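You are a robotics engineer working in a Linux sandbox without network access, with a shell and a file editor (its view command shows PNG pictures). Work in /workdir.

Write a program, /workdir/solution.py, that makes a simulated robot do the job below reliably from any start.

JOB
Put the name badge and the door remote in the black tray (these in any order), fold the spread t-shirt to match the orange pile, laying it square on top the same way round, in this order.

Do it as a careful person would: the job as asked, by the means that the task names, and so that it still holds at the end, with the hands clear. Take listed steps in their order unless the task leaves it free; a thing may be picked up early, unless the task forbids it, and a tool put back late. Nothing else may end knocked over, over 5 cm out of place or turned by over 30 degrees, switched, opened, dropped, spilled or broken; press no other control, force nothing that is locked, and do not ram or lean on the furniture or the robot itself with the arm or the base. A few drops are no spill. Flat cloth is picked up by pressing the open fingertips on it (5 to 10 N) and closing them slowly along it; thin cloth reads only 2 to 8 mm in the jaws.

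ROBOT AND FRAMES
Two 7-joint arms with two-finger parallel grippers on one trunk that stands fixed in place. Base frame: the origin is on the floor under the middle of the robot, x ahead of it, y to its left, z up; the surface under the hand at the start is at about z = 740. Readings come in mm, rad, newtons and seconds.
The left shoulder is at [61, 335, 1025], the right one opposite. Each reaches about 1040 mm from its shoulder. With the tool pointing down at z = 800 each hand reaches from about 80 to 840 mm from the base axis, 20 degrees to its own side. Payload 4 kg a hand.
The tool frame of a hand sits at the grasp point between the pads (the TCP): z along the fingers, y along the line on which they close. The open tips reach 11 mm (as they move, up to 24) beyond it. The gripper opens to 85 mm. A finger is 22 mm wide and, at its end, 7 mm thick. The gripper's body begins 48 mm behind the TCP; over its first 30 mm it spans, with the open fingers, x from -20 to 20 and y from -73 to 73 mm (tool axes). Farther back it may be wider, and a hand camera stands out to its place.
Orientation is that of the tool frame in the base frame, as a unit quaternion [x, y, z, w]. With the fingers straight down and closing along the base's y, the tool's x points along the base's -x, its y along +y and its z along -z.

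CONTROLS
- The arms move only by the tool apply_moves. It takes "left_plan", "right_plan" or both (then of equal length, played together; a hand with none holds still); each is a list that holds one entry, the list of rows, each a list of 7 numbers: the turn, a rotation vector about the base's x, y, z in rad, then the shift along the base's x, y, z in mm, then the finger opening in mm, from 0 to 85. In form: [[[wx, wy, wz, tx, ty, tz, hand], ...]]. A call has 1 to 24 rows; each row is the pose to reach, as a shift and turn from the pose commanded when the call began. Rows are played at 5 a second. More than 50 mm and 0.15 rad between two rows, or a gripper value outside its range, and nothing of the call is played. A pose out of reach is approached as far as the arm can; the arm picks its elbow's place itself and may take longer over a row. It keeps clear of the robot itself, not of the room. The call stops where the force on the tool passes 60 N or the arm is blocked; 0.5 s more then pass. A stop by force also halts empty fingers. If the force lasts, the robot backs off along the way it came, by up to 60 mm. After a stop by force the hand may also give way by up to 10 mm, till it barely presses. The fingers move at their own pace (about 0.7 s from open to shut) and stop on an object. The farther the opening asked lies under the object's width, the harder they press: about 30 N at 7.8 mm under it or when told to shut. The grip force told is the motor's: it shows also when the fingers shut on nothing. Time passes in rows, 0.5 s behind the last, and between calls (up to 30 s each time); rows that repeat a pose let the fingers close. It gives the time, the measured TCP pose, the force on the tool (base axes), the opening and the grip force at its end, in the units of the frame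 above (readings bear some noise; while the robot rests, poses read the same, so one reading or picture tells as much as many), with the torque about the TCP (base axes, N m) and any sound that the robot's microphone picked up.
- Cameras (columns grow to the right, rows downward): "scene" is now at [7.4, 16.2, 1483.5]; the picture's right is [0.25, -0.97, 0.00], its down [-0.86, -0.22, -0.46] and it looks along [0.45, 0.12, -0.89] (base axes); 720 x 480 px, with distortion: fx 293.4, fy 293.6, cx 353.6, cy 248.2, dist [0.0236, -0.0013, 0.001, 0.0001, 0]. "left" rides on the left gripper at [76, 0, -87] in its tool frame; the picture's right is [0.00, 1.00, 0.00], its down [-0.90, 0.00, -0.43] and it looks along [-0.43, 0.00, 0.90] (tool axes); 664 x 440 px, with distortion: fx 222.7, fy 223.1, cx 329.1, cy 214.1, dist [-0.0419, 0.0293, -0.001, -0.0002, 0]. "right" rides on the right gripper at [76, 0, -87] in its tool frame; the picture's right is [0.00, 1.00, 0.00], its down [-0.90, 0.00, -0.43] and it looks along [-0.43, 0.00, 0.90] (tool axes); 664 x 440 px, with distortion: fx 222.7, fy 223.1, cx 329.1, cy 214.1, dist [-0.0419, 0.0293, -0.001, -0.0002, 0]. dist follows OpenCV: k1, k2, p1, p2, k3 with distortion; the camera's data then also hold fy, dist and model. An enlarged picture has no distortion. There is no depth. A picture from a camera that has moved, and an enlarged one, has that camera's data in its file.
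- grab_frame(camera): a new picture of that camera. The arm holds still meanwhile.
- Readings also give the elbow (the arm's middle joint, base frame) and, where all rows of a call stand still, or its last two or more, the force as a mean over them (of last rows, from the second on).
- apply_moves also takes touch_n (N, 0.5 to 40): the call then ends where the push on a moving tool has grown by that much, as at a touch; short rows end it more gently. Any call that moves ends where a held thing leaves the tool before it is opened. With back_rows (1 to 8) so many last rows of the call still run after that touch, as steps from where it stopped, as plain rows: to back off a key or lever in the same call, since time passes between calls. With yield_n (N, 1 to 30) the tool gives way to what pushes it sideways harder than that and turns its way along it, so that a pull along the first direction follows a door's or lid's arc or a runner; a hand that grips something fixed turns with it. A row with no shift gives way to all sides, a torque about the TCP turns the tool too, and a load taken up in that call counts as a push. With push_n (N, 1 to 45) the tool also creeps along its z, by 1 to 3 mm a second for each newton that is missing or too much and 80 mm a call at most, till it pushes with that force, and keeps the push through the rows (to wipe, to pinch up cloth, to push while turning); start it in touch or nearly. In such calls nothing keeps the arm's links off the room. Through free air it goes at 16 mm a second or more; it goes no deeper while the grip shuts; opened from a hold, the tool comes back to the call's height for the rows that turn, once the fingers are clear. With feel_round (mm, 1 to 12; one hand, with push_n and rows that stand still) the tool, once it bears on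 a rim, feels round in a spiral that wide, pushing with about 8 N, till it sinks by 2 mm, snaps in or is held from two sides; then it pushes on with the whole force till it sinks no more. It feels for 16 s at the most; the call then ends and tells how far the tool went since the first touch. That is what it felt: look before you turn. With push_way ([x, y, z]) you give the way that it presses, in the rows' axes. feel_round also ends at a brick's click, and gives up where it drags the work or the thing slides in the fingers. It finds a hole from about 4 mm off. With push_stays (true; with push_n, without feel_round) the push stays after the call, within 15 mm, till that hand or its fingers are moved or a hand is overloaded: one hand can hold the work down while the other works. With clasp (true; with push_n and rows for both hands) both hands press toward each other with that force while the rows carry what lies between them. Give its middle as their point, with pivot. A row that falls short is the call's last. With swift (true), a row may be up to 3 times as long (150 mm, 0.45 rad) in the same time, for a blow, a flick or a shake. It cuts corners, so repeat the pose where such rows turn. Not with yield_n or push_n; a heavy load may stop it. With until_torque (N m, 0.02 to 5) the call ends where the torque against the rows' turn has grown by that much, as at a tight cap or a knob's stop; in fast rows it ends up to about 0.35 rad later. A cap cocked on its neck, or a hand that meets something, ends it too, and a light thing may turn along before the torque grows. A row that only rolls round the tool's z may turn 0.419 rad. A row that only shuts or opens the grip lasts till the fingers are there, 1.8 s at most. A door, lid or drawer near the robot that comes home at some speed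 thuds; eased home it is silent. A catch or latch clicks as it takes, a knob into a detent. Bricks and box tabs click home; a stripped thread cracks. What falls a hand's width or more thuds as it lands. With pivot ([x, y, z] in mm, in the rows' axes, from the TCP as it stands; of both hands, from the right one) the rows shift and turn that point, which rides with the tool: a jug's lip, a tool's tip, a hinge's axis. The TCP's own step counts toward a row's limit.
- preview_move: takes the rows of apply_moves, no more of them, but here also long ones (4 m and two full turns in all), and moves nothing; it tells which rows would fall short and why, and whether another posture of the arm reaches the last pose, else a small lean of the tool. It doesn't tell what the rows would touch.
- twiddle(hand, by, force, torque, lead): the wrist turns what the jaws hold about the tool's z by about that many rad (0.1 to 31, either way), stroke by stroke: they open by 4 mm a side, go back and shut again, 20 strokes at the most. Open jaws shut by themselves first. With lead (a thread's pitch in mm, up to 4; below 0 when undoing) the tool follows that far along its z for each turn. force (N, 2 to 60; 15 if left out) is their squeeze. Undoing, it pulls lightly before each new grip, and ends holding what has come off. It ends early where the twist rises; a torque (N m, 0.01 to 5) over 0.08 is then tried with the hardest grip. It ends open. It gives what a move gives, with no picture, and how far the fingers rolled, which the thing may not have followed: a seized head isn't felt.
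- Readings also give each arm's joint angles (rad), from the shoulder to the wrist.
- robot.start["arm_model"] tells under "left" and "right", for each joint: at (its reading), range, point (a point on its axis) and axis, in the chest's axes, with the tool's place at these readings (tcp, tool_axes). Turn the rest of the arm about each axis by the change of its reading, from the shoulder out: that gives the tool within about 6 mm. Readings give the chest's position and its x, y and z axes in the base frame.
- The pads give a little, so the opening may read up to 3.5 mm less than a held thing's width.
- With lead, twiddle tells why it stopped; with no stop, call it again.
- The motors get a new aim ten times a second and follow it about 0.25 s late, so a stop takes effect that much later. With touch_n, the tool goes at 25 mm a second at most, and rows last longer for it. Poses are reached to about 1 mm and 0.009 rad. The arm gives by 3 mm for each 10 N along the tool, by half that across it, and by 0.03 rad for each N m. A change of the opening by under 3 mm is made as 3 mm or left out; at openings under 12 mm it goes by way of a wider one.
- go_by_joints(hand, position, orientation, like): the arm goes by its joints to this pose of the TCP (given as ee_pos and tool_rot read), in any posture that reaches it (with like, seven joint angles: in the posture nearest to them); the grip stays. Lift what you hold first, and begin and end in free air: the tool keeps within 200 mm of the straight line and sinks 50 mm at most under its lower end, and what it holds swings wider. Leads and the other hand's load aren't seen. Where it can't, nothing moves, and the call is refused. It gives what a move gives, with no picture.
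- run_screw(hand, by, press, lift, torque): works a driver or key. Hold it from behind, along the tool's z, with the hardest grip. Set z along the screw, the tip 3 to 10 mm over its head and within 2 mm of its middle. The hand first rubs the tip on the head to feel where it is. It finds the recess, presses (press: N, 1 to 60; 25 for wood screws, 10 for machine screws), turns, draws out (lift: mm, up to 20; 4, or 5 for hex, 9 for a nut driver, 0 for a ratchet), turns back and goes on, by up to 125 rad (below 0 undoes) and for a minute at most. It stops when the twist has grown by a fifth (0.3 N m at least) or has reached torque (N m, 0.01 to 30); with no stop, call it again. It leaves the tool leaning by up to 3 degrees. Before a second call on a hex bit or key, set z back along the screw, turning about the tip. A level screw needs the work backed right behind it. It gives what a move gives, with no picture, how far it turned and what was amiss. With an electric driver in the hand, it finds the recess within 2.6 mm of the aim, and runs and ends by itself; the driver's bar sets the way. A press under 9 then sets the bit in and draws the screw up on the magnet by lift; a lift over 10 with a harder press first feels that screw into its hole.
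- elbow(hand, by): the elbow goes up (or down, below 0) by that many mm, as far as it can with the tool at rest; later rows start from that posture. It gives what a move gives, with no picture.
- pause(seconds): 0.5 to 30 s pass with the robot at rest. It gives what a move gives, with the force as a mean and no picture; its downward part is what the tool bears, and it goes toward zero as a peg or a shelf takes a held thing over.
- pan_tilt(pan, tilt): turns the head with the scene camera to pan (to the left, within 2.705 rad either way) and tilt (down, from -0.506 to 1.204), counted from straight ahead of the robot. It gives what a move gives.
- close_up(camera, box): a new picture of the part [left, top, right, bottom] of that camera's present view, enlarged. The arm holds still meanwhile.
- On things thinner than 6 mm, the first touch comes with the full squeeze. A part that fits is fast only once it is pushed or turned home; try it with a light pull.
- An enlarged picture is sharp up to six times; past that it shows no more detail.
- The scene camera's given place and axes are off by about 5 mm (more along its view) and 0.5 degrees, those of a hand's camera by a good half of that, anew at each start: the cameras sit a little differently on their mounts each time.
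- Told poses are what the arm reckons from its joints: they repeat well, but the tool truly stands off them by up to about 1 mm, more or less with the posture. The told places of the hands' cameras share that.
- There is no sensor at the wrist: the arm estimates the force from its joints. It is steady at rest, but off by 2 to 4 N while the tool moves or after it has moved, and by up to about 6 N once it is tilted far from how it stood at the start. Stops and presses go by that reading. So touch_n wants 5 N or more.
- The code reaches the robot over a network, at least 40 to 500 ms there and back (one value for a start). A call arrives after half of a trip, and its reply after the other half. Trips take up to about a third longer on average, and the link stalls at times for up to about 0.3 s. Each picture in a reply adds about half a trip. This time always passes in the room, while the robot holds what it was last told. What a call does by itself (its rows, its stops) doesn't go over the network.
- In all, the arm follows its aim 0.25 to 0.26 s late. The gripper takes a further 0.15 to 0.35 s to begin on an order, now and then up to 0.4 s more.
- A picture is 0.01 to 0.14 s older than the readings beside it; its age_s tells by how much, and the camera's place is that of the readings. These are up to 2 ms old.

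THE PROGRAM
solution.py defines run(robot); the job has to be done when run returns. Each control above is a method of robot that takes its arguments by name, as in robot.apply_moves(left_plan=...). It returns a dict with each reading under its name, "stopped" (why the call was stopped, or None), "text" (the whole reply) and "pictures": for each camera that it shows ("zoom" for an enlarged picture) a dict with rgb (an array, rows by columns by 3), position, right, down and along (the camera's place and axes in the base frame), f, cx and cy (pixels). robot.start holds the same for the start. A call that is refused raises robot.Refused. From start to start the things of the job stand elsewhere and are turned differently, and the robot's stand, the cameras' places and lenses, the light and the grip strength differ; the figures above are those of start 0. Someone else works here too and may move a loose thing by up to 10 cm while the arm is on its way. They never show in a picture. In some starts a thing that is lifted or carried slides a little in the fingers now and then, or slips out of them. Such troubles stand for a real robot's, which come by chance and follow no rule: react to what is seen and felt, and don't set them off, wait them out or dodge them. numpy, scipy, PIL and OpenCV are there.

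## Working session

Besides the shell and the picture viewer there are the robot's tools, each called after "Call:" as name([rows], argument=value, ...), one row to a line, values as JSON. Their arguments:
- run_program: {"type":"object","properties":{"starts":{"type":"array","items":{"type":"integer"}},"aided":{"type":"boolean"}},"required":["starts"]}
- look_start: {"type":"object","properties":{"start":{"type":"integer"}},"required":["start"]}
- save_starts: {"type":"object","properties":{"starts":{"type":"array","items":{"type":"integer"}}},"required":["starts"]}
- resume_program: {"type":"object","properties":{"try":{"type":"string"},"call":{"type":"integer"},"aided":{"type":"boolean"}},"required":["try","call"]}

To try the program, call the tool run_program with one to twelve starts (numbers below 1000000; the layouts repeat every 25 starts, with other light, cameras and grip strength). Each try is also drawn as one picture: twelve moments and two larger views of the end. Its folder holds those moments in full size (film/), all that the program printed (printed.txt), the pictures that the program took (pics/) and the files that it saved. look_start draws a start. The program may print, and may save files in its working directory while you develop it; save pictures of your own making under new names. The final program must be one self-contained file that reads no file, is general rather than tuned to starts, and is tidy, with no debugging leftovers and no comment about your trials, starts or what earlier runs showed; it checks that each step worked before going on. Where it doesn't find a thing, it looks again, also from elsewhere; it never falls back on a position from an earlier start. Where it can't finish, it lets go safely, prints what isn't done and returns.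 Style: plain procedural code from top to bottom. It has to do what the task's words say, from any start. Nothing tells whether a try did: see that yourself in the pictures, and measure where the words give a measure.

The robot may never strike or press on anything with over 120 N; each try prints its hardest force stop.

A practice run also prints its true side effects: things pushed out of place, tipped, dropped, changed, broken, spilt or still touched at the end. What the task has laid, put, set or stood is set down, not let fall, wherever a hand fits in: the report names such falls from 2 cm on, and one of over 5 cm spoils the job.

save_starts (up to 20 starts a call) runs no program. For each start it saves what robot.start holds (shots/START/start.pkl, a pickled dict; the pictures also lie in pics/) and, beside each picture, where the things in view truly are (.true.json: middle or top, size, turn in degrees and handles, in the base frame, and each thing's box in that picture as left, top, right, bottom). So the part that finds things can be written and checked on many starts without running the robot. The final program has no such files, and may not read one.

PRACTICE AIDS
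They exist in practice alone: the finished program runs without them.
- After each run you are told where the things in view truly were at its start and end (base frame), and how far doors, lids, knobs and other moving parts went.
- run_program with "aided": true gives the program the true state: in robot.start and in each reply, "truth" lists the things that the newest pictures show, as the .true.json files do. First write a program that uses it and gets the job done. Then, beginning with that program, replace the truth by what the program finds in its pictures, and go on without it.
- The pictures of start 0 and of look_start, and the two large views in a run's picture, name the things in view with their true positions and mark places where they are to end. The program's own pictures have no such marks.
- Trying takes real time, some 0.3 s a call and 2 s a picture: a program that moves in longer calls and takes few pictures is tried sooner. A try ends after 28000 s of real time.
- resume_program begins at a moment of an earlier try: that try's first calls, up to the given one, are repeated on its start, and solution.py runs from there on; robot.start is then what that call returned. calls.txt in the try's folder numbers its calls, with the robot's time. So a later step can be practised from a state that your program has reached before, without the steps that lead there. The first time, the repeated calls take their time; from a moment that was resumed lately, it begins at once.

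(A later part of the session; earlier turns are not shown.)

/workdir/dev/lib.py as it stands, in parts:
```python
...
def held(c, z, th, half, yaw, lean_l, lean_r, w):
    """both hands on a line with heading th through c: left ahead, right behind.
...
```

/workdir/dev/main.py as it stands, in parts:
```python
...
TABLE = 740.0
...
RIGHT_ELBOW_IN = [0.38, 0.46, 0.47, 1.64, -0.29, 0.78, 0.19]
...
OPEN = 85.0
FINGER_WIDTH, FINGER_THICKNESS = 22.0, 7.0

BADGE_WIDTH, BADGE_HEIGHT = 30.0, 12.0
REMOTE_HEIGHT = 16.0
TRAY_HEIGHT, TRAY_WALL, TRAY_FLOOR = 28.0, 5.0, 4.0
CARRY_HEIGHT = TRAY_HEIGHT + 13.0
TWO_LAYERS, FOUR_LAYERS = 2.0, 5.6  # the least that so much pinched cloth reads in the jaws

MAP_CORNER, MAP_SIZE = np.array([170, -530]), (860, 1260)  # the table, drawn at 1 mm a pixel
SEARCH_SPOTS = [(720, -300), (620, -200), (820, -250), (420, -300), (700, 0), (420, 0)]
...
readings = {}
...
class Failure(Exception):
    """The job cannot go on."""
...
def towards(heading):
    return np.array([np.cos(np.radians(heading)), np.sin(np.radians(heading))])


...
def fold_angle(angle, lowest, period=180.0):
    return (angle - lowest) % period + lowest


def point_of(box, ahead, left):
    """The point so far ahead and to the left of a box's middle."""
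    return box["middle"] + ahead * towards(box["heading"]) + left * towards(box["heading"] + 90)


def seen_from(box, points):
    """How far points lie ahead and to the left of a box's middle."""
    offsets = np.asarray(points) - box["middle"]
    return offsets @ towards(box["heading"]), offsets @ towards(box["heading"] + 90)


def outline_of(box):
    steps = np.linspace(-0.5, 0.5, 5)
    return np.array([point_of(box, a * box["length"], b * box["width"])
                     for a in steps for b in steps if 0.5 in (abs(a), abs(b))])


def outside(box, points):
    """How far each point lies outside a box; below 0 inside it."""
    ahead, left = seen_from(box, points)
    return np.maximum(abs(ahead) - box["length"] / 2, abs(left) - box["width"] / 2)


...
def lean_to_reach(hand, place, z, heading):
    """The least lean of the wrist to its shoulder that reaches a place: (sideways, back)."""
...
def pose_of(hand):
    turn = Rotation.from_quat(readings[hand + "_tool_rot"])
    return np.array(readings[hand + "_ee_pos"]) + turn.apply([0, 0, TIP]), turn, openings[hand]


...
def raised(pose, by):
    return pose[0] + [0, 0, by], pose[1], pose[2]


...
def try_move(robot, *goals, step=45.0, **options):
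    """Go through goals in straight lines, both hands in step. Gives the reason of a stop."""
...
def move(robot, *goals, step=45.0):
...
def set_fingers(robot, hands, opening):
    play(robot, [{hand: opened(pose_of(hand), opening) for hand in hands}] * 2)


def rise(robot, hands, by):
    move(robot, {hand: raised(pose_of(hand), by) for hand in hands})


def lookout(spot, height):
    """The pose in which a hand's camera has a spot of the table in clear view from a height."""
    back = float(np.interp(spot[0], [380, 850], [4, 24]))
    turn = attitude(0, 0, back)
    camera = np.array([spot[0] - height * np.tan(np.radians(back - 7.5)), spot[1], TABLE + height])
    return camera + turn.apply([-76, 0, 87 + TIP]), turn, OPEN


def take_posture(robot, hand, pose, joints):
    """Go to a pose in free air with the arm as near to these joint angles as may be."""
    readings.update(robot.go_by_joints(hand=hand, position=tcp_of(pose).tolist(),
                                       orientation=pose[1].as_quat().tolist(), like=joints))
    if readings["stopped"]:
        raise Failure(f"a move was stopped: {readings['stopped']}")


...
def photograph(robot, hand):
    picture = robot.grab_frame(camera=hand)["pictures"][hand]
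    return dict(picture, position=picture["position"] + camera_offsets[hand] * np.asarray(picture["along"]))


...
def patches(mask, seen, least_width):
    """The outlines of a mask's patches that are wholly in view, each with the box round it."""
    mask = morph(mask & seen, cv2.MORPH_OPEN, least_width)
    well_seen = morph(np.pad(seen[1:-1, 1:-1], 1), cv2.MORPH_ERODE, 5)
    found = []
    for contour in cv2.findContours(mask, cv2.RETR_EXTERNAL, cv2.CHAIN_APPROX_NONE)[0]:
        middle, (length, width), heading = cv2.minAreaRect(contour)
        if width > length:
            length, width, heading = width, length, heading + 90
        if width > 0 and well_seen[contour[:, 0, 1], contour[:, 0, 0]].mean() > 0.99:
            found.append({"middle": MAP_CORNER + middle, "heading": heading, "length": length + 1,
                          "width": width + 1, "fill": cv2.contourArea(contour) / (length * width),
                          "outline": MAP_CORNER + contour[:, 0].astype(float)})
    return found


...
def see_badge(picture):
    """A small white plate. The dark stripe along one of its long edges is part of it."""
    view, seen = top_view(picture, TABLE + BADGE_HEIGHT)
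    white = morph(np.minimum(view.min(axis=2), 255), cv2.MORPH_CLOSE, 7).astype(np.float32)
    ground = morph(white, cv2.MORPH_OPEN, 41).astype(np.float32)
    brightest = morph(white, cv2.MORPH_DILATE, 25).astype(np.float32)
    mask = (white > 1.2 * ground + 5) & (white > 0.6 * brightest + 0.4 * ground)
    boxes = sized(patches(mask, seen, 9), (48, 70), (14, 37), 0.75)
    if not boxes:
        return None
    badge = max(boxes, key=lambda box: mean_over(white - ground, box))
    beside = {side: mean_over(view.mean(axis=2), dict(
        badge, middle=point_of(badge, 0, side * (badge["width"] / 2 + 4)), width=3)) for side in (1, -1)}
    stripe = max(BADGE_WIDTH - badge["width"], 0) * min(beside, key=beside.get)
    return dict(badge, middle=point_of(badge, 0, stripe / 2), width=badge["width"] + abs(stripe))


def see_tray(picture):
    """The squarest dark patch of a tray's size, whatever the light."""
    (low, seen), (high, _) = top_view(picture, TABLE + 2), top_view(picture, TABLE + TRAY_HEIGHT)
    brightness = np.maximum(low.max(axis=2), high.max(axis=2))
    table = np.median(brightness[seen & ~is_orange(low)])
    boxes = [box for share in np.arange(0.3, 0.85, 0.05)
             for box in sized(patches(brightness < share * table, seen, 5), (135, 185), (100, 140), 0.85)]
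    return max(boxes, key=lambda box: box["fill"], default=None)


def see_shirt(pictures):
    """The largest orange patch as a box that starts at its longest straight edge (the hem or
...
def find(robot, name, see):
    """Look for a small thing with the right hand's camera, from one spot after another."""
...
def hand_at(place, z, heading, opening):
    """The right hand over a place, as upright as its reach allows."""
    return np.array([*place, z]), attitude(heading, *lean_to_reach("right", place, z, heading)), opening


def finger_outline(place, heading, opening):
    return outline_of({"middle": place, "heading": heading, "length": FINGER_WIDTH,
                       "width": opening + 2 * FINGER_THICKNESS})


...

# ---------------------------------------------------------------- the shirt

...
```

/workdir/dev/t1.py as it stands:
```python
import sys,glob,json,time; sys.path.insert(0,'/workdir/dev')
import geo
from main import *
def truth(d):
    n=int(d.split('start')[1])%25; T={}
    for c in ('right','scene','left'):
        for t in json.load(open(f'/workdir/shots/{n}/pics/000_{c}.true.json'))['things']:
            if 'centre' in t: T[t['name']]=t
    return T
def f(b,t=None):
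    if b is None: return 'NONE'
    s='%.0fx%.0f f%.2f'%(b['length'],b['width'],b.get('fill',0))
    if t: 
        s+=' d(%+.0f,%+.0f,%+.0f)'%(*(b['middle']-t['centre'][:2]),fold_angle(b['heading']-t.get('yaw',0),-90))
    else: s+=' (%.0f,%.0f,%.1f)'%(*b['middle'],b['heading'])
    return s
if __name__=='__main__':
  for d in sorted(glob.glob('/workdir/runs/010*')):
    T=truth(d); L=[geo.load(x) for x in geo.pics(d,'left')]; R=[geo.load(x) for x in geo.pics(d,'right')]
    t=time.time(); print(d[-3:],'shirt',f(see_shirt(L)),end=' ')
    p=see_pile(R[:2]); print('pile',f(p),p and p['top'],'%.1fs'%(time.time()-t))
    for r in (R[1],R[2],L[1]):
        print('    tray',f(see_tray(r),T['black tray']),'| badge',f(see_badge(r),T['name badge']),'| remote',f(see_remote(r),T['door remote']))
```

View /workdir/dev/v.png

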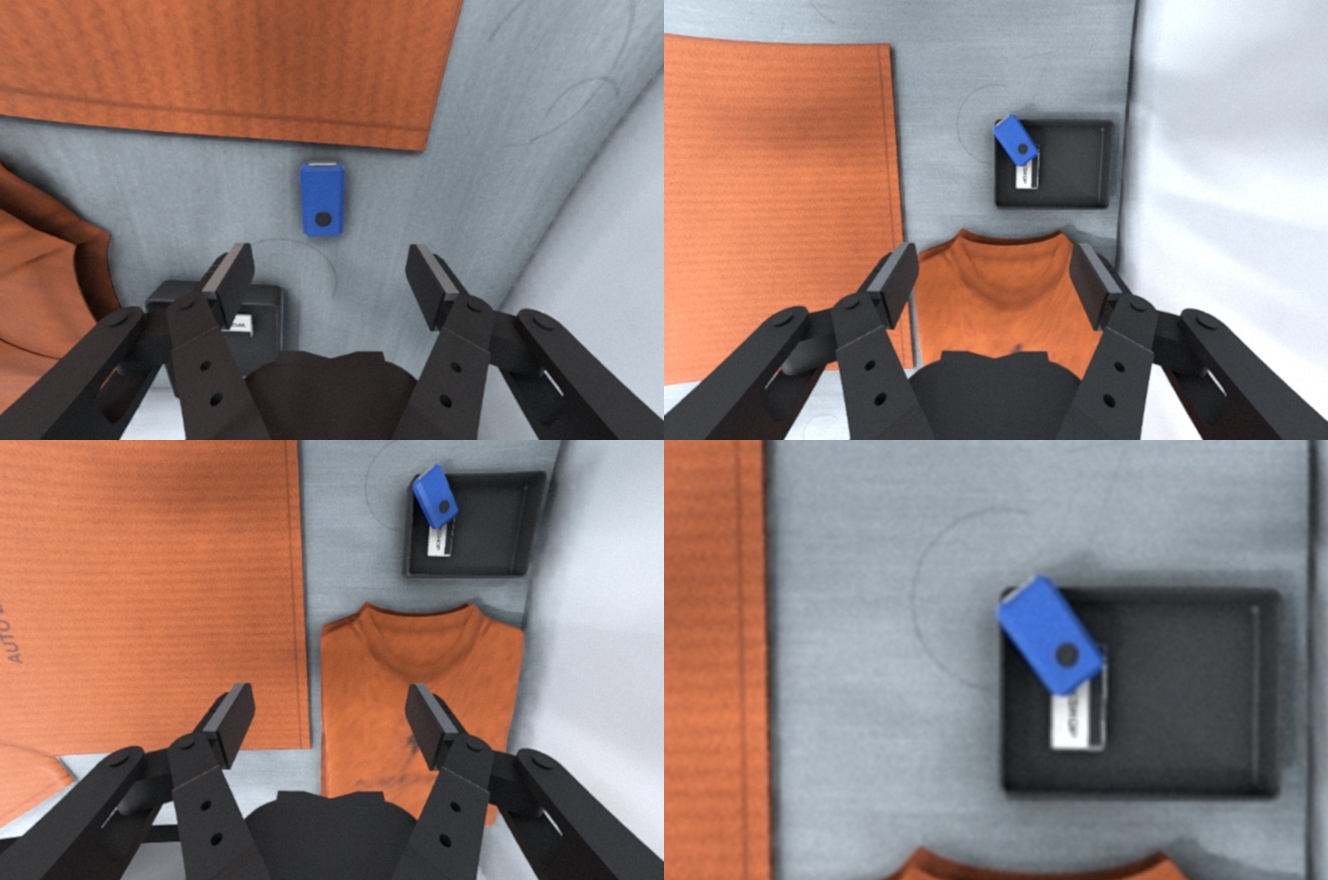

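```bash
cd /workdir; python3 - <<'EOF'
s=open('dev/main.py').read()
def rep(a,b):
    global s
    assert s.count(a)==1,(a,s.count(a)); s=s.replace(a,b)
rep('''BADGE_WIDTH, BADGE_HEIGHT = 30.0, 12.0
REMOTE_HEIGHT = 16.0
TRAY_HEIGHT, TRAY_WALL, TRAY_FLOOR = 28.0, 5.0, 4.0
CARRY_HEIGHT = TRAY_HEIGHT + 13.0
''','''BADGE, REMOTE, TRAY = (60.0, 30.0, 13.0), (62.0, 34.0, 16.0), (160.0, 120.0, 28.0)  # length, width, height
TRAY_WALL, TRAY_FLOOR = 5.0, 4.0
GRIP_HEIGHT = 5.0  # of the fingertips over what a thing rests on
''')
s=s.replace('REMOTE_HEIGHT','REMOTE[2]').replace('TABLE + BADGE_HEIGHT','TABLE + BADGE[2]').replace('TABLE + TRAY_HEIGHT)','TABLE + TRAY[2])')
rep('''"fill": cv2.contourArea(contour) / (length * width),
                          "outline": MAP_CORNER + contour[:, 0].astype(float)})''','''"outline": MAP_CORNER + contour[:, 0].astype(float),
                          "fill": cv2.contourArea(cv2.convexHull(contour)) / (length * width)})''')
rep('''    stripe = max(BADGE_WIDTH - badge["width"], 0) * min(beside, key=beside.get)
    return dict(badge, middle=point_of(badge, 0, stripe / 2), width=badge["width"] + abs(stripe))
''','''    dark_sides = [side for side in beside if beside[side] < min(beside.values()) + 20]
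    stripe = max(BADGE[1] - badge["width"], 0)
    return dict(badge, middle=point_of(badge, 0, stripe * sum(dark_sides) / 2),
                width=badge["width"] + stripe * len(dark_sides))
''')
rep('''    """The squarest dark patch of a tray's size, whatever the light."""''','''    """The dark patch that is most like the tray in size and shape, whatever the light."""''')
rep('''    return max(boxes, key=lambda box: box["fill"], default=None)


def see_shirt''','''    return min(boxes, default=None, key=lambda box: (
        abs(box["length"] - TRAY[0]) + abs(box["width"] - TRAY[1]) - 200 * box["fill"]))


def see_shirt''')
a=s.index('def finger_outline'); b=s.index('# ---------------------------------------------------------------- the shirt')
s=s[:a]+'''def finger_sweep(place, heading, span, opening):
    """Points that the fingers pass over as they close from an opening on a span."""
    hand = {"middle": place, "heading": heading}
    return np.array([point_of(hand, ahead * FINGER_WIDTH / 2, side * out) for ahead in (-1, 0, 1) for side in (-1, 1)
                     for out in np.linspace(span / 2 + 2, opening / 2 + FINGER_THICKNESS, 5)])


def grips_of(thing, tray, others):
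    """Ways to take a thing, the best first. Each has a turn from the thing's heading, a shift
    along the fingers' width, an opening and the height of the fingertips. The last of them
    stay above the tray's walls, for a thing that lies on its rim."""
    grips = []
    for turn, span in ((0, thing["width"]), (90, thing["length"])):
        heading, opening = thing["heading"] + turn, min(span + 26, OPEN)
        slant = abs(lean_to_reach("right", thing["middle"], TABLE, heading)[0])
        for shift in (0, -10, 10):
            points = finger_sweep(thing["middle"] + shift * towards(heading), heading, span, opening)
            from_walls = abs(outside(tray, points) + TRAY_WALL / 2).min() - TRAY_WALL / 2
            room = min([8.0, from_walls] + [outside(box, points).min() for box in others])
            cost = slant + turn / 15 + abs(shift) / 3
            grip = {"turn": turn, "shift": shift * towards(heading), "opening": opening}
            if from_walls > 1:
                grips.append(dict(grip, z=TABLE + GRIP_HEIGHT, cost=cost - 2 * room))
            if from_walls <= 1 and shift == 0:
                grips.append(dict(grip, z=TABLE + TRAY[2] + 2, cost=cost))
    return sorted(grips, key=lambda grip: grip["cost"])


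def pick_up(robot, see, sizes, thing, grip):
    """Look at a thing again from close by, take it and lift it just over the tray's walls.
    Gives the pose in which it was taken, or None if it has moved or the grip has failed."""
    heading = fold_angle(thing["heading"] + grip["turn"], -75)
    move(robot, {"right": hand_at(thing["middle"], TABLE + 70, heading, OPEN)})
    close = see(photograph(robot, "right"))
    if close is None or np.linalg.norm(close["middle"] - thing["middle"]) > 18:
        return None
    heading = fold_angle(close["heading"] + grip["turn"], heading - 90)
    grasp = hand_at(close["middle"] + grip["shift"], grip["z"], heading, grip["opening"])
    move(robot, {"right": raised(grasp, TABLE + 50 - grip["z"])})
    if try_move(robot, {"right": grasp}, touch_n=8):
        rise(robot, ["right"], 7)
    set_fingers(robot, ["right"], 0)
    grasp = pose_of("right")
    if any(-4 < readings["right_width"] - size < 3 for size in sizes):
        if carry(robot, raised(grasp, max(TABLE + TRAY[2] + 18 - grasp[0][2], 28))):
            return grasp
    release(robot, grip["opening"])
    return None


def carry(robot, goal):
    """Move what the right hand holds. Tells whether it is still in the fingers at the goal."""
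    return not try_move(robot, {"right": goal}, step=25) and readings["right_width"] > 8


def release(robot, opening):
    """Open the right hand and take it up, clear of what it held."""
    set_fingers(robot, ["right"], opening)
    rise(robot, ["right"], TABLE + 110 - pose_of("right")[0][2])


def free_place(tray, thing, heading, opening, others):
    """A place in the tray with room for a thing and the fingers, as far to the left as may be."""
    def merit(place):
        points = np.vstack([outline_of(dict(thing, middle=place, heading=tray["heading"] + 90)),
                            finger_sweep(place, heading, opening, opening)])
        room = min([10.0, -outside(tray, points).max() - TRAY_WALL] + [outside(box, points).min() for box in others])
        return room + 0.01 * (place - tray["middle"])[1] - 0.02 * abs(seen_from(tray, place)[1])

    return max((point_of(tray, ahead, left) for ahead in range(-45, 46, 3) for left in range(-15, 16, 5)), key=merit)


def set_down(robot, pose):
    """Lower what the right hand holds till it rests. Tells whether that was near the pose's height."""
    try_move(robot, {"right": raised(pose, -4)}, touch_n=8)
    return pose_of("right")[0][2] < pose[0][2] + 19


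def put_in_tray(robot, tray, thing, grip, grasp, others):
    """Set the held thing down across the tray. If something is in the way, take it back."""
    lifted = pose_of("right")
    opening = min(readings["right_width"] + 11, OPEN)
    heading = fold_angle(tray["heading"] + 90 + grip["turn"], -60)
    rest = hand_at(free_place(tray, thing, heading, opening, others), TABLE + TRAY_FLOOR + GRIP_HEIGHT, heading, 0)
    above = raised(rest, lifted[0][2] - rest[0][2])
    if carry(robot, above) and not set_down(robot, rest):
        if carry(robot, above) and carry(robot, lifted):
            set_down(robot, grasp)
    release(robot, opening)


def lies_in(tray, thing, margin):
    return outside(tray, outline_of(thing)).max() < -margin


def fill_tray(robot):
    """Look, and take what is not in the tray there, till both things have been seen in it.
    This also makes good a thing that was moved or that slipped out of the fingers."""
    kinds = {"name badge": (see_badge, BADGE), "door remote": (see_remote, REMOTE)}
    tries = dict.fromkeys(kinds, 0)
    things = {}
    while True:
        take_posture(robot, "right", lookout(SEARCH_SPOTS[0], 330), RIGHT_ELBOW_IN)
        tray, picture = find(robot, "tray", see_tray)
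        in_view = {name: see(picture) for name, (see, _) in kinds.items()}
        things.update({name: thing for name, thing in in_view.items() if thing})
        left_out = [name for name in kinds
                    if name not in things or not lies_in(tray, things[name], 2 if tries[name] < 4 else -4)]
        if not left_out:
            return
        name = min(left_out, key=lambda name: (in_view[name] is None, tries[name]))
        if tries[name] == 10:
            raise Failure(f"the {name} could not be put in the tray")
        see, sizes = kinds[name]
        thing = things[name] = in_view[name] or find(robot, name, see)[0]
        others = [things[other] for other in things if other != name]
        grips = grips_of(thing, tray, others)
        grip = grips[tries[name] // 2 % len(grips)]
        tries[name] += 1
        grasp = None if lies_in(tray, thing, 2) else pick_up(robot, see, sizes, thing, grip)
        if grasp:
            put_in_tray(robot, tray, thing, grip, grasp, others)


'''+s[b:]
open('dev/main.py','w').write(s)
EOF
cat > dev/tail_drop.py <<'EOF'
def fold_shirt(robot):
    pass
_rng = np.random.default_rng()
_drops = {}
_put = put_in_tray
def put_in_tray(robot, tray, thing, grip, grasp, others):
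    key = round(readings["right_width"] / 2)
    _drops[key] = _drops.get(key, 0) + 1
    if _drops[key] > 2 or outside(tray, grasp[0][:2]) < 25:
        return _put(robot, tray, thing, grip, grasp, others)
    lifted = pose_of("right"); w = readings["right_width"]
    heading = fold_angle(tray["heading"] + 90 + grip["turn"], -60)
    goal = hand_at(free_place(tray, thing, heading, w + 11, others), lifted[0][2], heading, 0)
    want = _rng.uniform(-16, 22)
    f = min(np.linspace(0, 1, 101), key=lambda f: abs(outside(tray, (lifted[0] + f * (goal[0] - lifted[0]))[:2]) - want))
    mid = (lifted[0] + f * (goal[0] - lifted[0]), Rotation.from_rotvec(f * (goal[1] * lifted[1].inv()).as_rotvec()) * lifted[1], 0)
    move(robot, {"right": mid}, step=25)
    release(robot, w + 20)
    r = robot.grab_frame(camera="scene")
    print("drop w%.0f at %.0f:" % (w, want), [(t["name"][:4], t["centre"], t.get("tilt")) for t in r["truth"] if t["name"] == ("name badge" if round(w) in (29, 30, 31, 59, 60) else "door remote")])
EOF
cat dev/main.py dev/tail_log.py dev/tail_drop.py > solution.py; python3 dev/t1.py 2>&1 | grep tray | head -12
```

```text
    tray 162x118 f0.98 d(+3,-1,-0) | badge 59x30 f0.96 d(+4,+2,+1) | remote 60x32 f0.96 d(+4,+0,-1)
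    tray 157x121 f0.98 d(+3,+0,+0) | badge NONE | remote 61x34 f0.96 d(+4,-0,-1)
    tray NONE | badge 61x30 f0.96 d(-1,+4,-0) | remote 56x34 f0.92 d(-1,+2,-1)
    tray 159x119 f0.98 d(+3,+2,+0) | badge 60x30 f0.96 d(+3,+4,+0) | remote 64x35 f0.96 d(+4,+2,-0)
    tray NONE | badge NONE | remote 64x36 f0.96 d(+2,+1,-0)
    tray NONE | badge 60x30 f0.94 d(+0,-3,-1) | remote 58x35 f0.91 d(+0,-4,-1)
    tray 169x115 f0.94 d(+4,-6,-1) | badge 58x30 f0.96 d(+5,-1,+1) | remote 61x32 f0.95 d(+2,-3,+0)
    tray NONE | badge 57x30 f0.96 d(+7,-0,+0) | remote 60x34 f0.96 d(+2,-1,+0)
    tray NONE | badge 60x30 f0.96 d(+2,+12,+1) | remote 55x32 f0.88 d(+0,+12,-0)
    tray 158x118 f0.99 d(-0,-1,+0) | badge 59x30 f0.95 d(-1,-1,+0) | remote 64x34 f0.95 d(-1,-3,-0)
    tray 157x120 f0.99 d(+1,-2,+0) | badge 59x30 f0.96 d(+0,-1,+0) | remote 62x35 f0.96 d(-0,-2,-0)
    tray NONE | badge 62x30 f0.97 d(-4,-1,-1) | remote 58x34 f0.89 d(-3,-1,-1)
```

Call:
run_program(starts=[16,23,24,25,26,27,28,29], aided=true)

```text
start 16: the program ran to its end; ended at 193 s after 120 calls; force stops 0; side effects: none; picture: runs/016_start16/film.png
truly, at the start (base frame, mm): name badge middle [646.0, -245.0, 746.0], turned -113.0 degrees; black tray top [682.0, -380.0, 744.0], turned -90.0 degrees; door remote middle [773.0, -203.0, 748.0], turned -84.0 degrees; orange t-shirt middle [592.0, 205.0, 742.0], its own corners (two of the hem, then the upper outer ends) [[353.0, -169.0, 742.0], [850.0, -156.0, 742.0], [949.0, 397.0, 741.0], [225.0, 378.0, 741.0]], the middle of its top edge [583.0, 518.0, 742.0], 100% lying open; folded orange t-shirt middle [406.0, -329.0, 769.0], turned -89.0 degrees; folded orange t-shirt middle [411.0, -323.0, 750.0], turned -91.0 degrees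; black tray middle [682.0, -380.0, 754.0], turned -90.0 degrees
truly, at the end (base frame, mm): name badge middle [659.0, -276.0, 750.0], turned -152.0 degrees; black tray top [684.0, -379.0, 744.0], turned -90.0 degrees; door remote middle [680.0, -398.0, 752.0], turned -133.0 degrees; orange t-shirt middle [592.0, 205.0, 742.0], its own corners (two of the hem, then the upper outer ends) [[353.0, -169.0, 742.0], [850.0, -156.0, 742.0], [949.0, 397.0, 741.0], [225.0, 378.0, 741.0]], the middle of its top edge [583.0, 518.0, 742.0], 100% lying open; black tray middle [684.0, -379.0, 754.0], turned -90.0 degrees; folded orange t-shirt middle [406.0, -329.0, 769.0], turned -89.0 degrees; folded orange t-shirt middle [411.0, -323.0, 750.0], turned -91.0 degrees
drop w30 at 9: [('name', [659.0, -277.0, 750.0], 35)]
drop w34 at -6: [('door', [704.0, -340.0, 752.0], 0)]
Not done: put the badge and the remote in the tray; fold the shirt onto the pile (the name badge could not be put in the tray).

start 23: the program ran to its end; ended at 192 s after 93 calls; force stops 0; side effects: name badge was let fall 3 cm into its place; picture: runs/016_start23/film.png
truly, at the start (base frame, mm): name badge middle [691.0, -242.0, 746.0], turned -105.0 degrees; black tray top [744.0, -391.0, 744.0], turned -90.0 degrees; door remote middle [777.0, -214.0, 748.0], turned -52.0 degrees; orange t-shirt middle [592.0, 205.0, 742.0], its own corners (two of the hem, then the upper outer ends) [[353.0, -169.0, 742.0], [850.0, -156.0, 742.0], [949.0, 397.0, 741.0], [225.0, 378.0, 741.0]], the middle of its top edge [583.0, 518.0, 742.0], 100% lying open; folded orange t-shirt middle [406.0, -329.0, 769.0], turned -89.0 degrees; folded orange t-shirt middle [411.0, -323.0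, 750.0], turned -91.0 degrees; black tray middle [744.0, -391.0, 754.0], turned -90.0 degrees
truly, at the end (base frame, mm): name badge middle [744.0, -335.0, 750.0], turned -168.0 degrees; black tray top [744.0, -391.0, 744.0], turned -90.0 degrees; door remote middle [755.0, -376.0, 752.0], turned 0.0 degrees; orange t-shirt middle [592.0, 205.0, 742.0], its own corners (two of the hem, then the upper outer ends) [[353.0, -169.0, 742.0], [850.0, -156.0, 742.0], [949.0, 397.0, 741.0], [225.0, 378.0, 741.0]], the middle of its top edge [583.0, 518.0, 742.0], 100% lying open; folded orange t-shirt middle [406.0, -329.0, 769.0], turned -89.0 degrees; folded orange t-shirt middle [411.0, -323.0, 750.0], turned -91.0 degrees
drop w30 at 21: [('name', [721.0, -277.0, 746.0], 0)]
drop w34 at 8: [('door', [776.0, -282.0, 764.0], 84)]
drop w30 at -11: [('name', [744.0, -335.0, 750.0], 180)]
drop w62 at 3: [('door', [759.0, -254.0, 748.0], 0)]
drop w62 at -7: [('door', [755.0, -376.0, 752.0], 0)]
Not done: put the badge and the remote in the tray; fold the shirt onto the pile (the name badge is nowhere to be seen).

start 24: the program ran to its end; ended at 162 s after 104 calls; force stops 0; side effects: name badge was let fall 3 cm into its place; picture: runs/016_start24/film.png
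truly, at the start (base frame, mm): name badge middle [678.0, -234.0, 746.0], turned -101.0 degrees; black tray top [700.0, -370.0, 744.0], turned -94.0 degrees; door remote middle [778.0, -201.0, 748.0], turned -55.0 degrees; orange t-shirt middle [592.0, 205.0, 742.0], its own corners (two of the hem, then the upper outer ends) [[353.0, -168.0, 742.0], [850.0, -155.0, 742.0], [949.0, 397.0, 741.0], [225.0, 378.0, 741.0]], the middle of its top edge [583.0, 519.0, 742.0], 100% lying open; folded orange t-shirt middle [406.0, -329.0, 769.0], turned -89.0 degrees; folded orange t-shirt middle [411.0, -322.0, 750.0], turned -91.0 degrees; black tray middle [700.0, -370.0, 754.0], turned -94.0 degrees
truly, at the end (base frame, mm): name badge middle [684.0, -314.0, 750.0], turned -177.0 degrees; black tray top [700.0, -369.0, 744.0], turned -94.0 degrees; door remote middle [687.0, -363.0, 752.0], turned -4.0 degrees; orange t-shirt middle [592.0, 205.0, 742.0], its own corners (two of the hem, then the upper outer ends) [[353.0, -168.0, 742.0], [850.0, -155.0, 742.0], [949.0, 397.0, 741.0], [225.0, 378.0, 741.0]], the middle of its top edge [583.0, 519.0, 742.0], 100% lying open; black tray middle [700.0, -369.0, 754.0], turned -94.0 degrees; folded orange t-shirt middle [406.0, -329.0, 769.0], turned -89.0 degrees; folded orange t-shirt middle [411.0, -322.0, 750.0], turned -91.0 degrees
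drop w30 at 6: [('name', [678.0, -243.0, 750.0], 52)]
drop w34 at -13: [('door', [717.0, -349.0, 752.0], 180)]
drop w60 at -9: [('name', [684.0, -321.0, 750.0], 0)]
The badge and the remote are in the tray, and the shirt is folded on the pile.

start 25: the program ran to its end; ended at 214 s after 120 calls; force stops 0; side effects: none; picture: runs/016_start25/film.png
truly, at the start (base frame, mm): name badge middle [680.0, -245.0, 746.0], turned -134.0 degrees; black tray top [700.0, -387.0, 744.0], turned -85.0 degrees; door remote middle [776.0, -242.0, 748.0], turned -44.0 degrees; orange t-shirt middle [592.0, 205.0, 742.0], its own corners (two of the hem, then the upper outer ends) [[353.0, -168.0, 742.0], [850.0, -155.0, 742.0], [949.0, 397.0, 741.0], [225.0, 378.0, 741.0]], the middle of its top edge [583.0, 519.0, 742.0], 100% lying open; folded orange t-shirt middle [406.0, -329.0, 769.0], turned -89.0 degrees; folded orange t-shirt middle [411.0, -322.0, 750.0], turned -91.0 degrees; black tray middle [700.0, -387.0, 754.0], turned -85.0 degrees
truly, at the end (base frame, mm): name badge middle [709.0, -338.0, 750.0], turned 164.0 degrees; black tray top [701.0, -387.0, 744.0], turned -85.0 degrees; door remote middle [705.0, -385.0, 752.0], turned -1.0 degrees; orange t-shirt middle [592.0, 205.0, 742.0], its own corners (two of the hem, then the upper outer ends) [[353.0, -168.0, 742.0], [850.0, -155.0, 742.0], [949.0, 397.0, 741.0], [225.0, 378.0, 741.0]], the middle of its top edge [583.0, 519.0, 742.0], 100% lying open; black tray middle [701.0, -387.0, 754.0], turned -85.0 degrees; folded orange t-shirt middle [406.0, -329.0, 769.0], turned -89.0 degrees; folded orange t-shirt middle [411.0, -322.0, 750.0], turned -91.0 degrees
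drop w30 at -9: [('name', [690.0, -341.0, 750.0], 0)]
drop w34 at 14: [('door', [764.0, -280.0, 748.0], 0)]
drop w62 at 1: [('door', [755.0, -278.0, 748.0], 0)]
drop w62 at -11: [('door', [726.0, -334.0, 771.0], 11)]
The badge and the remote are in the tray, and the shirt is folded on the pile.

start 26: the program ran to its end; ended at 210 s after 125 calls; force stops 0; side effects: none; picture: runs/016_start26/film.png
truly, at the start (base frame, mm): name badge middle [681.0, -210.0, 746.0], turned -73.0 degrees; black tray top [716.0, -382.0, 744.0], turned -97.0 degrees; door remote middle [769.0, -205.0, 748.0], turned -37.0 degrees; orange t-shirt middle [592.0, 205.0, 742.0], its own corners (two of the hem, then the upper outer ends) [[353.0, -168.0, 742.0], [850.0, -155.0, 742.0], [949.0, 397.0, 741.0], [225.0, 378.0, 741.0]], the middle of its top edge [583.0, 519.0, 742.0], 100% lying open; folded orange t-shirt middle [406.0, -329.0, 769.0], turned -89.0 degrees; folded orange t-shirt middle [411.0, -322.0, 750.0], turned -91.0 degrees; black tray middle [716.0, -382.0, 754.0], turned -97.0 degrees
truly, at the end (base frame, mm): name badge middle [718.0, -331.0, 770.0], turned -10.0 degrees; black tray top [719.0, -402.0, 744.0], turned -100.0 degrees; door remote middle [723.0, -354.0, 761.0], turned -7.0 degrees; orange t-shirt middle [592.0, 205.0, 742.0], its own corners (two of the hem, then the upper outer ends) [[353.0, -168.0, 742.0], [850.0, -155.0, 742.0], [949.0, 397.0, 741.0], [225.0, 378.0, 741.0]], the middle of its top edge [583.0, 519.0, 742.0], 100% lying open; black tray middle [719.0, -402.0, 754.0], turned -100.0 degrees; folded orange t-shirt middle [406.0, -329.0, 769.0], turned -89.0 degrees; folded orange t-shirt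 middle [411.0, -322.0, 750.0], turned -91.0 degrees
drop w30 at 20: [('name', [713.0, -284.0, 746.0], 0)]
drop w34 at 9: [('door', [774.0, -277.0, 764.0], 87)]
drop w60 at -12: [('name', [718.0, -331.0, 770.0], 24)]
Not done: put the badge and the remote in the tray; fold the shirt onto the pile (the name badge could not be put in the tray).

start 27: the program ran to its end; ended at 120 s after 57 calls; force stops 0; side effects: none; picture: runs/016_start27/film.png
truly, at the start (base frame, mm): name badge middle [663.0, -201.0, 746.0], turned -109.0 degrees; black tray top [752.0, -373.0, 744.0], turned -96.0 degrees; door remote middle [759.0, -198.0, 748.0], turned -86.0 degrees; orange t-shirt middle [592.0, 205.0, 742.0], its own corners (two of the hem, then the upper outer ends) [[353.0, -168.0, 742.0], [850.0, -155.0, 742.0], [949.0, 397.0, 741.0], [225.0, 378.0, 741.0]], the middle of its top edge [583.0, 519.0, 742.0], 100% lying open; folded orange t-shirt middle [406.0, -329.0, 769.0], turned -89.0 degrees; folded orange t-shirt middle [411.0, -322.0, 750.0], turned -91.0 degrees; black tray middle [752.0, -373.0, 754.0], turned -96.0 degrees
truly, at the end (base frame, mm): name badge middle [753.0, -375.0, 750.0], turned -6.0 degrees; black tray top [752.0, -373.0, 744.0], turned -96.0 degrees; door remote middle [774.0, -322.0, 752.0], turned 176.0 degrees; orange t-shirt middle [592.0, 205.0, 742.0], its own corners (two of the hem, then the upper outer ends) [[353.0, -168.0, 742.0], [850.0, -155.0, 742.0], [949.0, 397.0, 741.0], [225.0, 378.0, 741.0]], the middle of its top edge [583.0, 519.0, 742.0], 100% lying open; black tray middle [752.0, -373.0, 754.0], turned -96.0 degrees; folded orange t-shirt middle [406.0, -329.0, 769.0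], turned -89.0 degrees; folded orange t-shirt middle [411.0, -322.0, 750.0], turned -91.0 degrees
drop w30 at 6: [('name', [695.0, -257.0, 746.0], 0)]
drop w34 at -7: [('door', [774.0, -322.0, 752.0], 0)]
drop w60 at 21: [('name', [700.0, -267.0, 746.0], 0)]
The badge and the remote are in the tray, and the shirt is folded on the pile.

start 28: the program ran to its end; ended at 145 s after 88 calls; force stops 0; side effects: none; picture: runs/016_start28/film.png
truly, at the start (base frame, mm): name badge middle [645.0, -240.0, 746.0], turned -94.0 degrees; black tray top [679.0, -370.0, 744.0], turned -89.0 degrees; door remote middle [758.0, -209.0, 748.0], turned -33.0 degrees; orange t-shirt middle [592.0, 205.0, 742.0], its own corners (two of the hem, then the upper outer ends) [[353.0, -168.0, 742.0], [850.0, -155.0, 742.0], [949.0, 397.0, 741.0], [225.0, 378.0, 741.0]], the middle of its top edge [583.0, 519.0, 742.0], 100% lying open; folded orange t-shirt middle [406.0, -329.0, 769.0], turned -89.0 degrees; folded orange t-shirt middle [411.0, -322.0, 750.0], turned -91.0 degrees; black tray middle [679.0, -370.0, 754.0], turned -89.0 degrees
truly, at the end (base frame, mm): name badge middle [666.0, -314.0, 750.0], turned -180.0 degrees; black tray top [679.0, -370.0, 744.0], turned -89.0 degrees; door remote middle [680.0, -318.0, 765.0], turned -3.0 degrees; orange t-shirt middle [592.0, 205.0, 742.0], its own corners (two of the hem, then the upper outer ends) [[353.0, -168.0, 742.0], [850.0, -155.0, 742.0], [949.0, 397.0, 741.0], [225.0, 378.0, 741.0]], the middle of its top edge [583.0, 519.0, 742.0], 100% lying open; black tray middle [679.0, -370.0, 754.0], turned -89.0 degrees; folded orange t-shirt middle [406.0, -329.0, 769.0], turned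 -89.0 degrees; folded orange t-shirt middle [411.0, -322.0, 750.0], turned -91.0 degrees
drop w30 at 2: [('name', [644.0, -253.0, 746.0], 0)]
drop w34 at -0: [('door', [719.0, -234.0, 748.0], 180)]
drop w30 at -14: [('name', [665.0, -317.0, 754.0], 52)]
drop w34 at -7: [('door', [685.0, -224.0, 748.0], 0)]
drop w62 at 14: [('door', [681.0, -263.0, 748.0], 0)]
drop w62 at -3: [('door', [680.0, -318.0, 765.0], 0)]
The badge and the remote are in the tray, and the shirt is folded on the pile.

start 29: the program ran to its end; ended at 139 s after 73 calls; force stops 0; side effects: door remote was let fall 3 cm into its place; picture: runs/016_start29/film.png
truly, at the start (base frame, mm): name badge middle [665.0, -218.0, 746.0], turned -118.0 degrees; black tray top [697.0, -383.0, 744.0], turned -83.0 degrees; door remote middle [749.0, -205.0, 748.0], turned -55.0 degrees; orange t-shirt middle [592.0, 205.0, 742.0], its own corners (two of the hem, then the upper outer ends) [[353.0, -168.0, 742.0], [850.0, -155.0, 742.0], [949.0, 397.0, 741.0], [225.0, 378.0, 741.0]], the middle of its top edge [583.0, 519.0, 742.0], 100% lying open; folded orange t-shirt middle [406.0, -329.0, 769.0], turned -89.0 degrees; folded orange t-shirt middle [411.0, -322.0, 750.0], turned -91.0 degrees; black tray middle [697.0, -383.0, 754.0], turned -83.0 degrees
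truly, at the end (base frame, mm): name badge middle [630.0, -421.0, 754.0], turned 105.0 degrees; black tray top [657.0, -406.0, 744.0], turned -89.0 degrees; door remote middle [667.0, -379.0, 752.0], turned 117.0 degrees; orange t-shirt middle [592.0, 205.0, 742.0], its own corners (two of the hem, then the upper outer ends) [[353.0, -168.0, 742.0], [850.0, -155.0, 742.0], [949.0, 397.0, 741.0], [225.0, 378.0, 741.0]], the middle of its top edge [583.0, 519.0, 742.0], 100% lying open; black tray middle [657.0, -406.0, 754.0], turned -89.0 degrees; folded orange t-shirt middle [406.0, -329.0, 769.0], turned -89.0 degrees; folded orange t-shirt middle [411.0, -322.0, 750.0], turned -91.0 degrees
drop w30 at 3: [('name', [683.0, -306.0, 774.0], 0)]
drop w34 at -3: [('door', [715.0, -303.0, 776.0], 0)]
drop w62 at 3: [('door', [714.0, -343.0, 761.0], 90)]
The badge and the remote are in the tray, and the shirt is folded on the pile.
```

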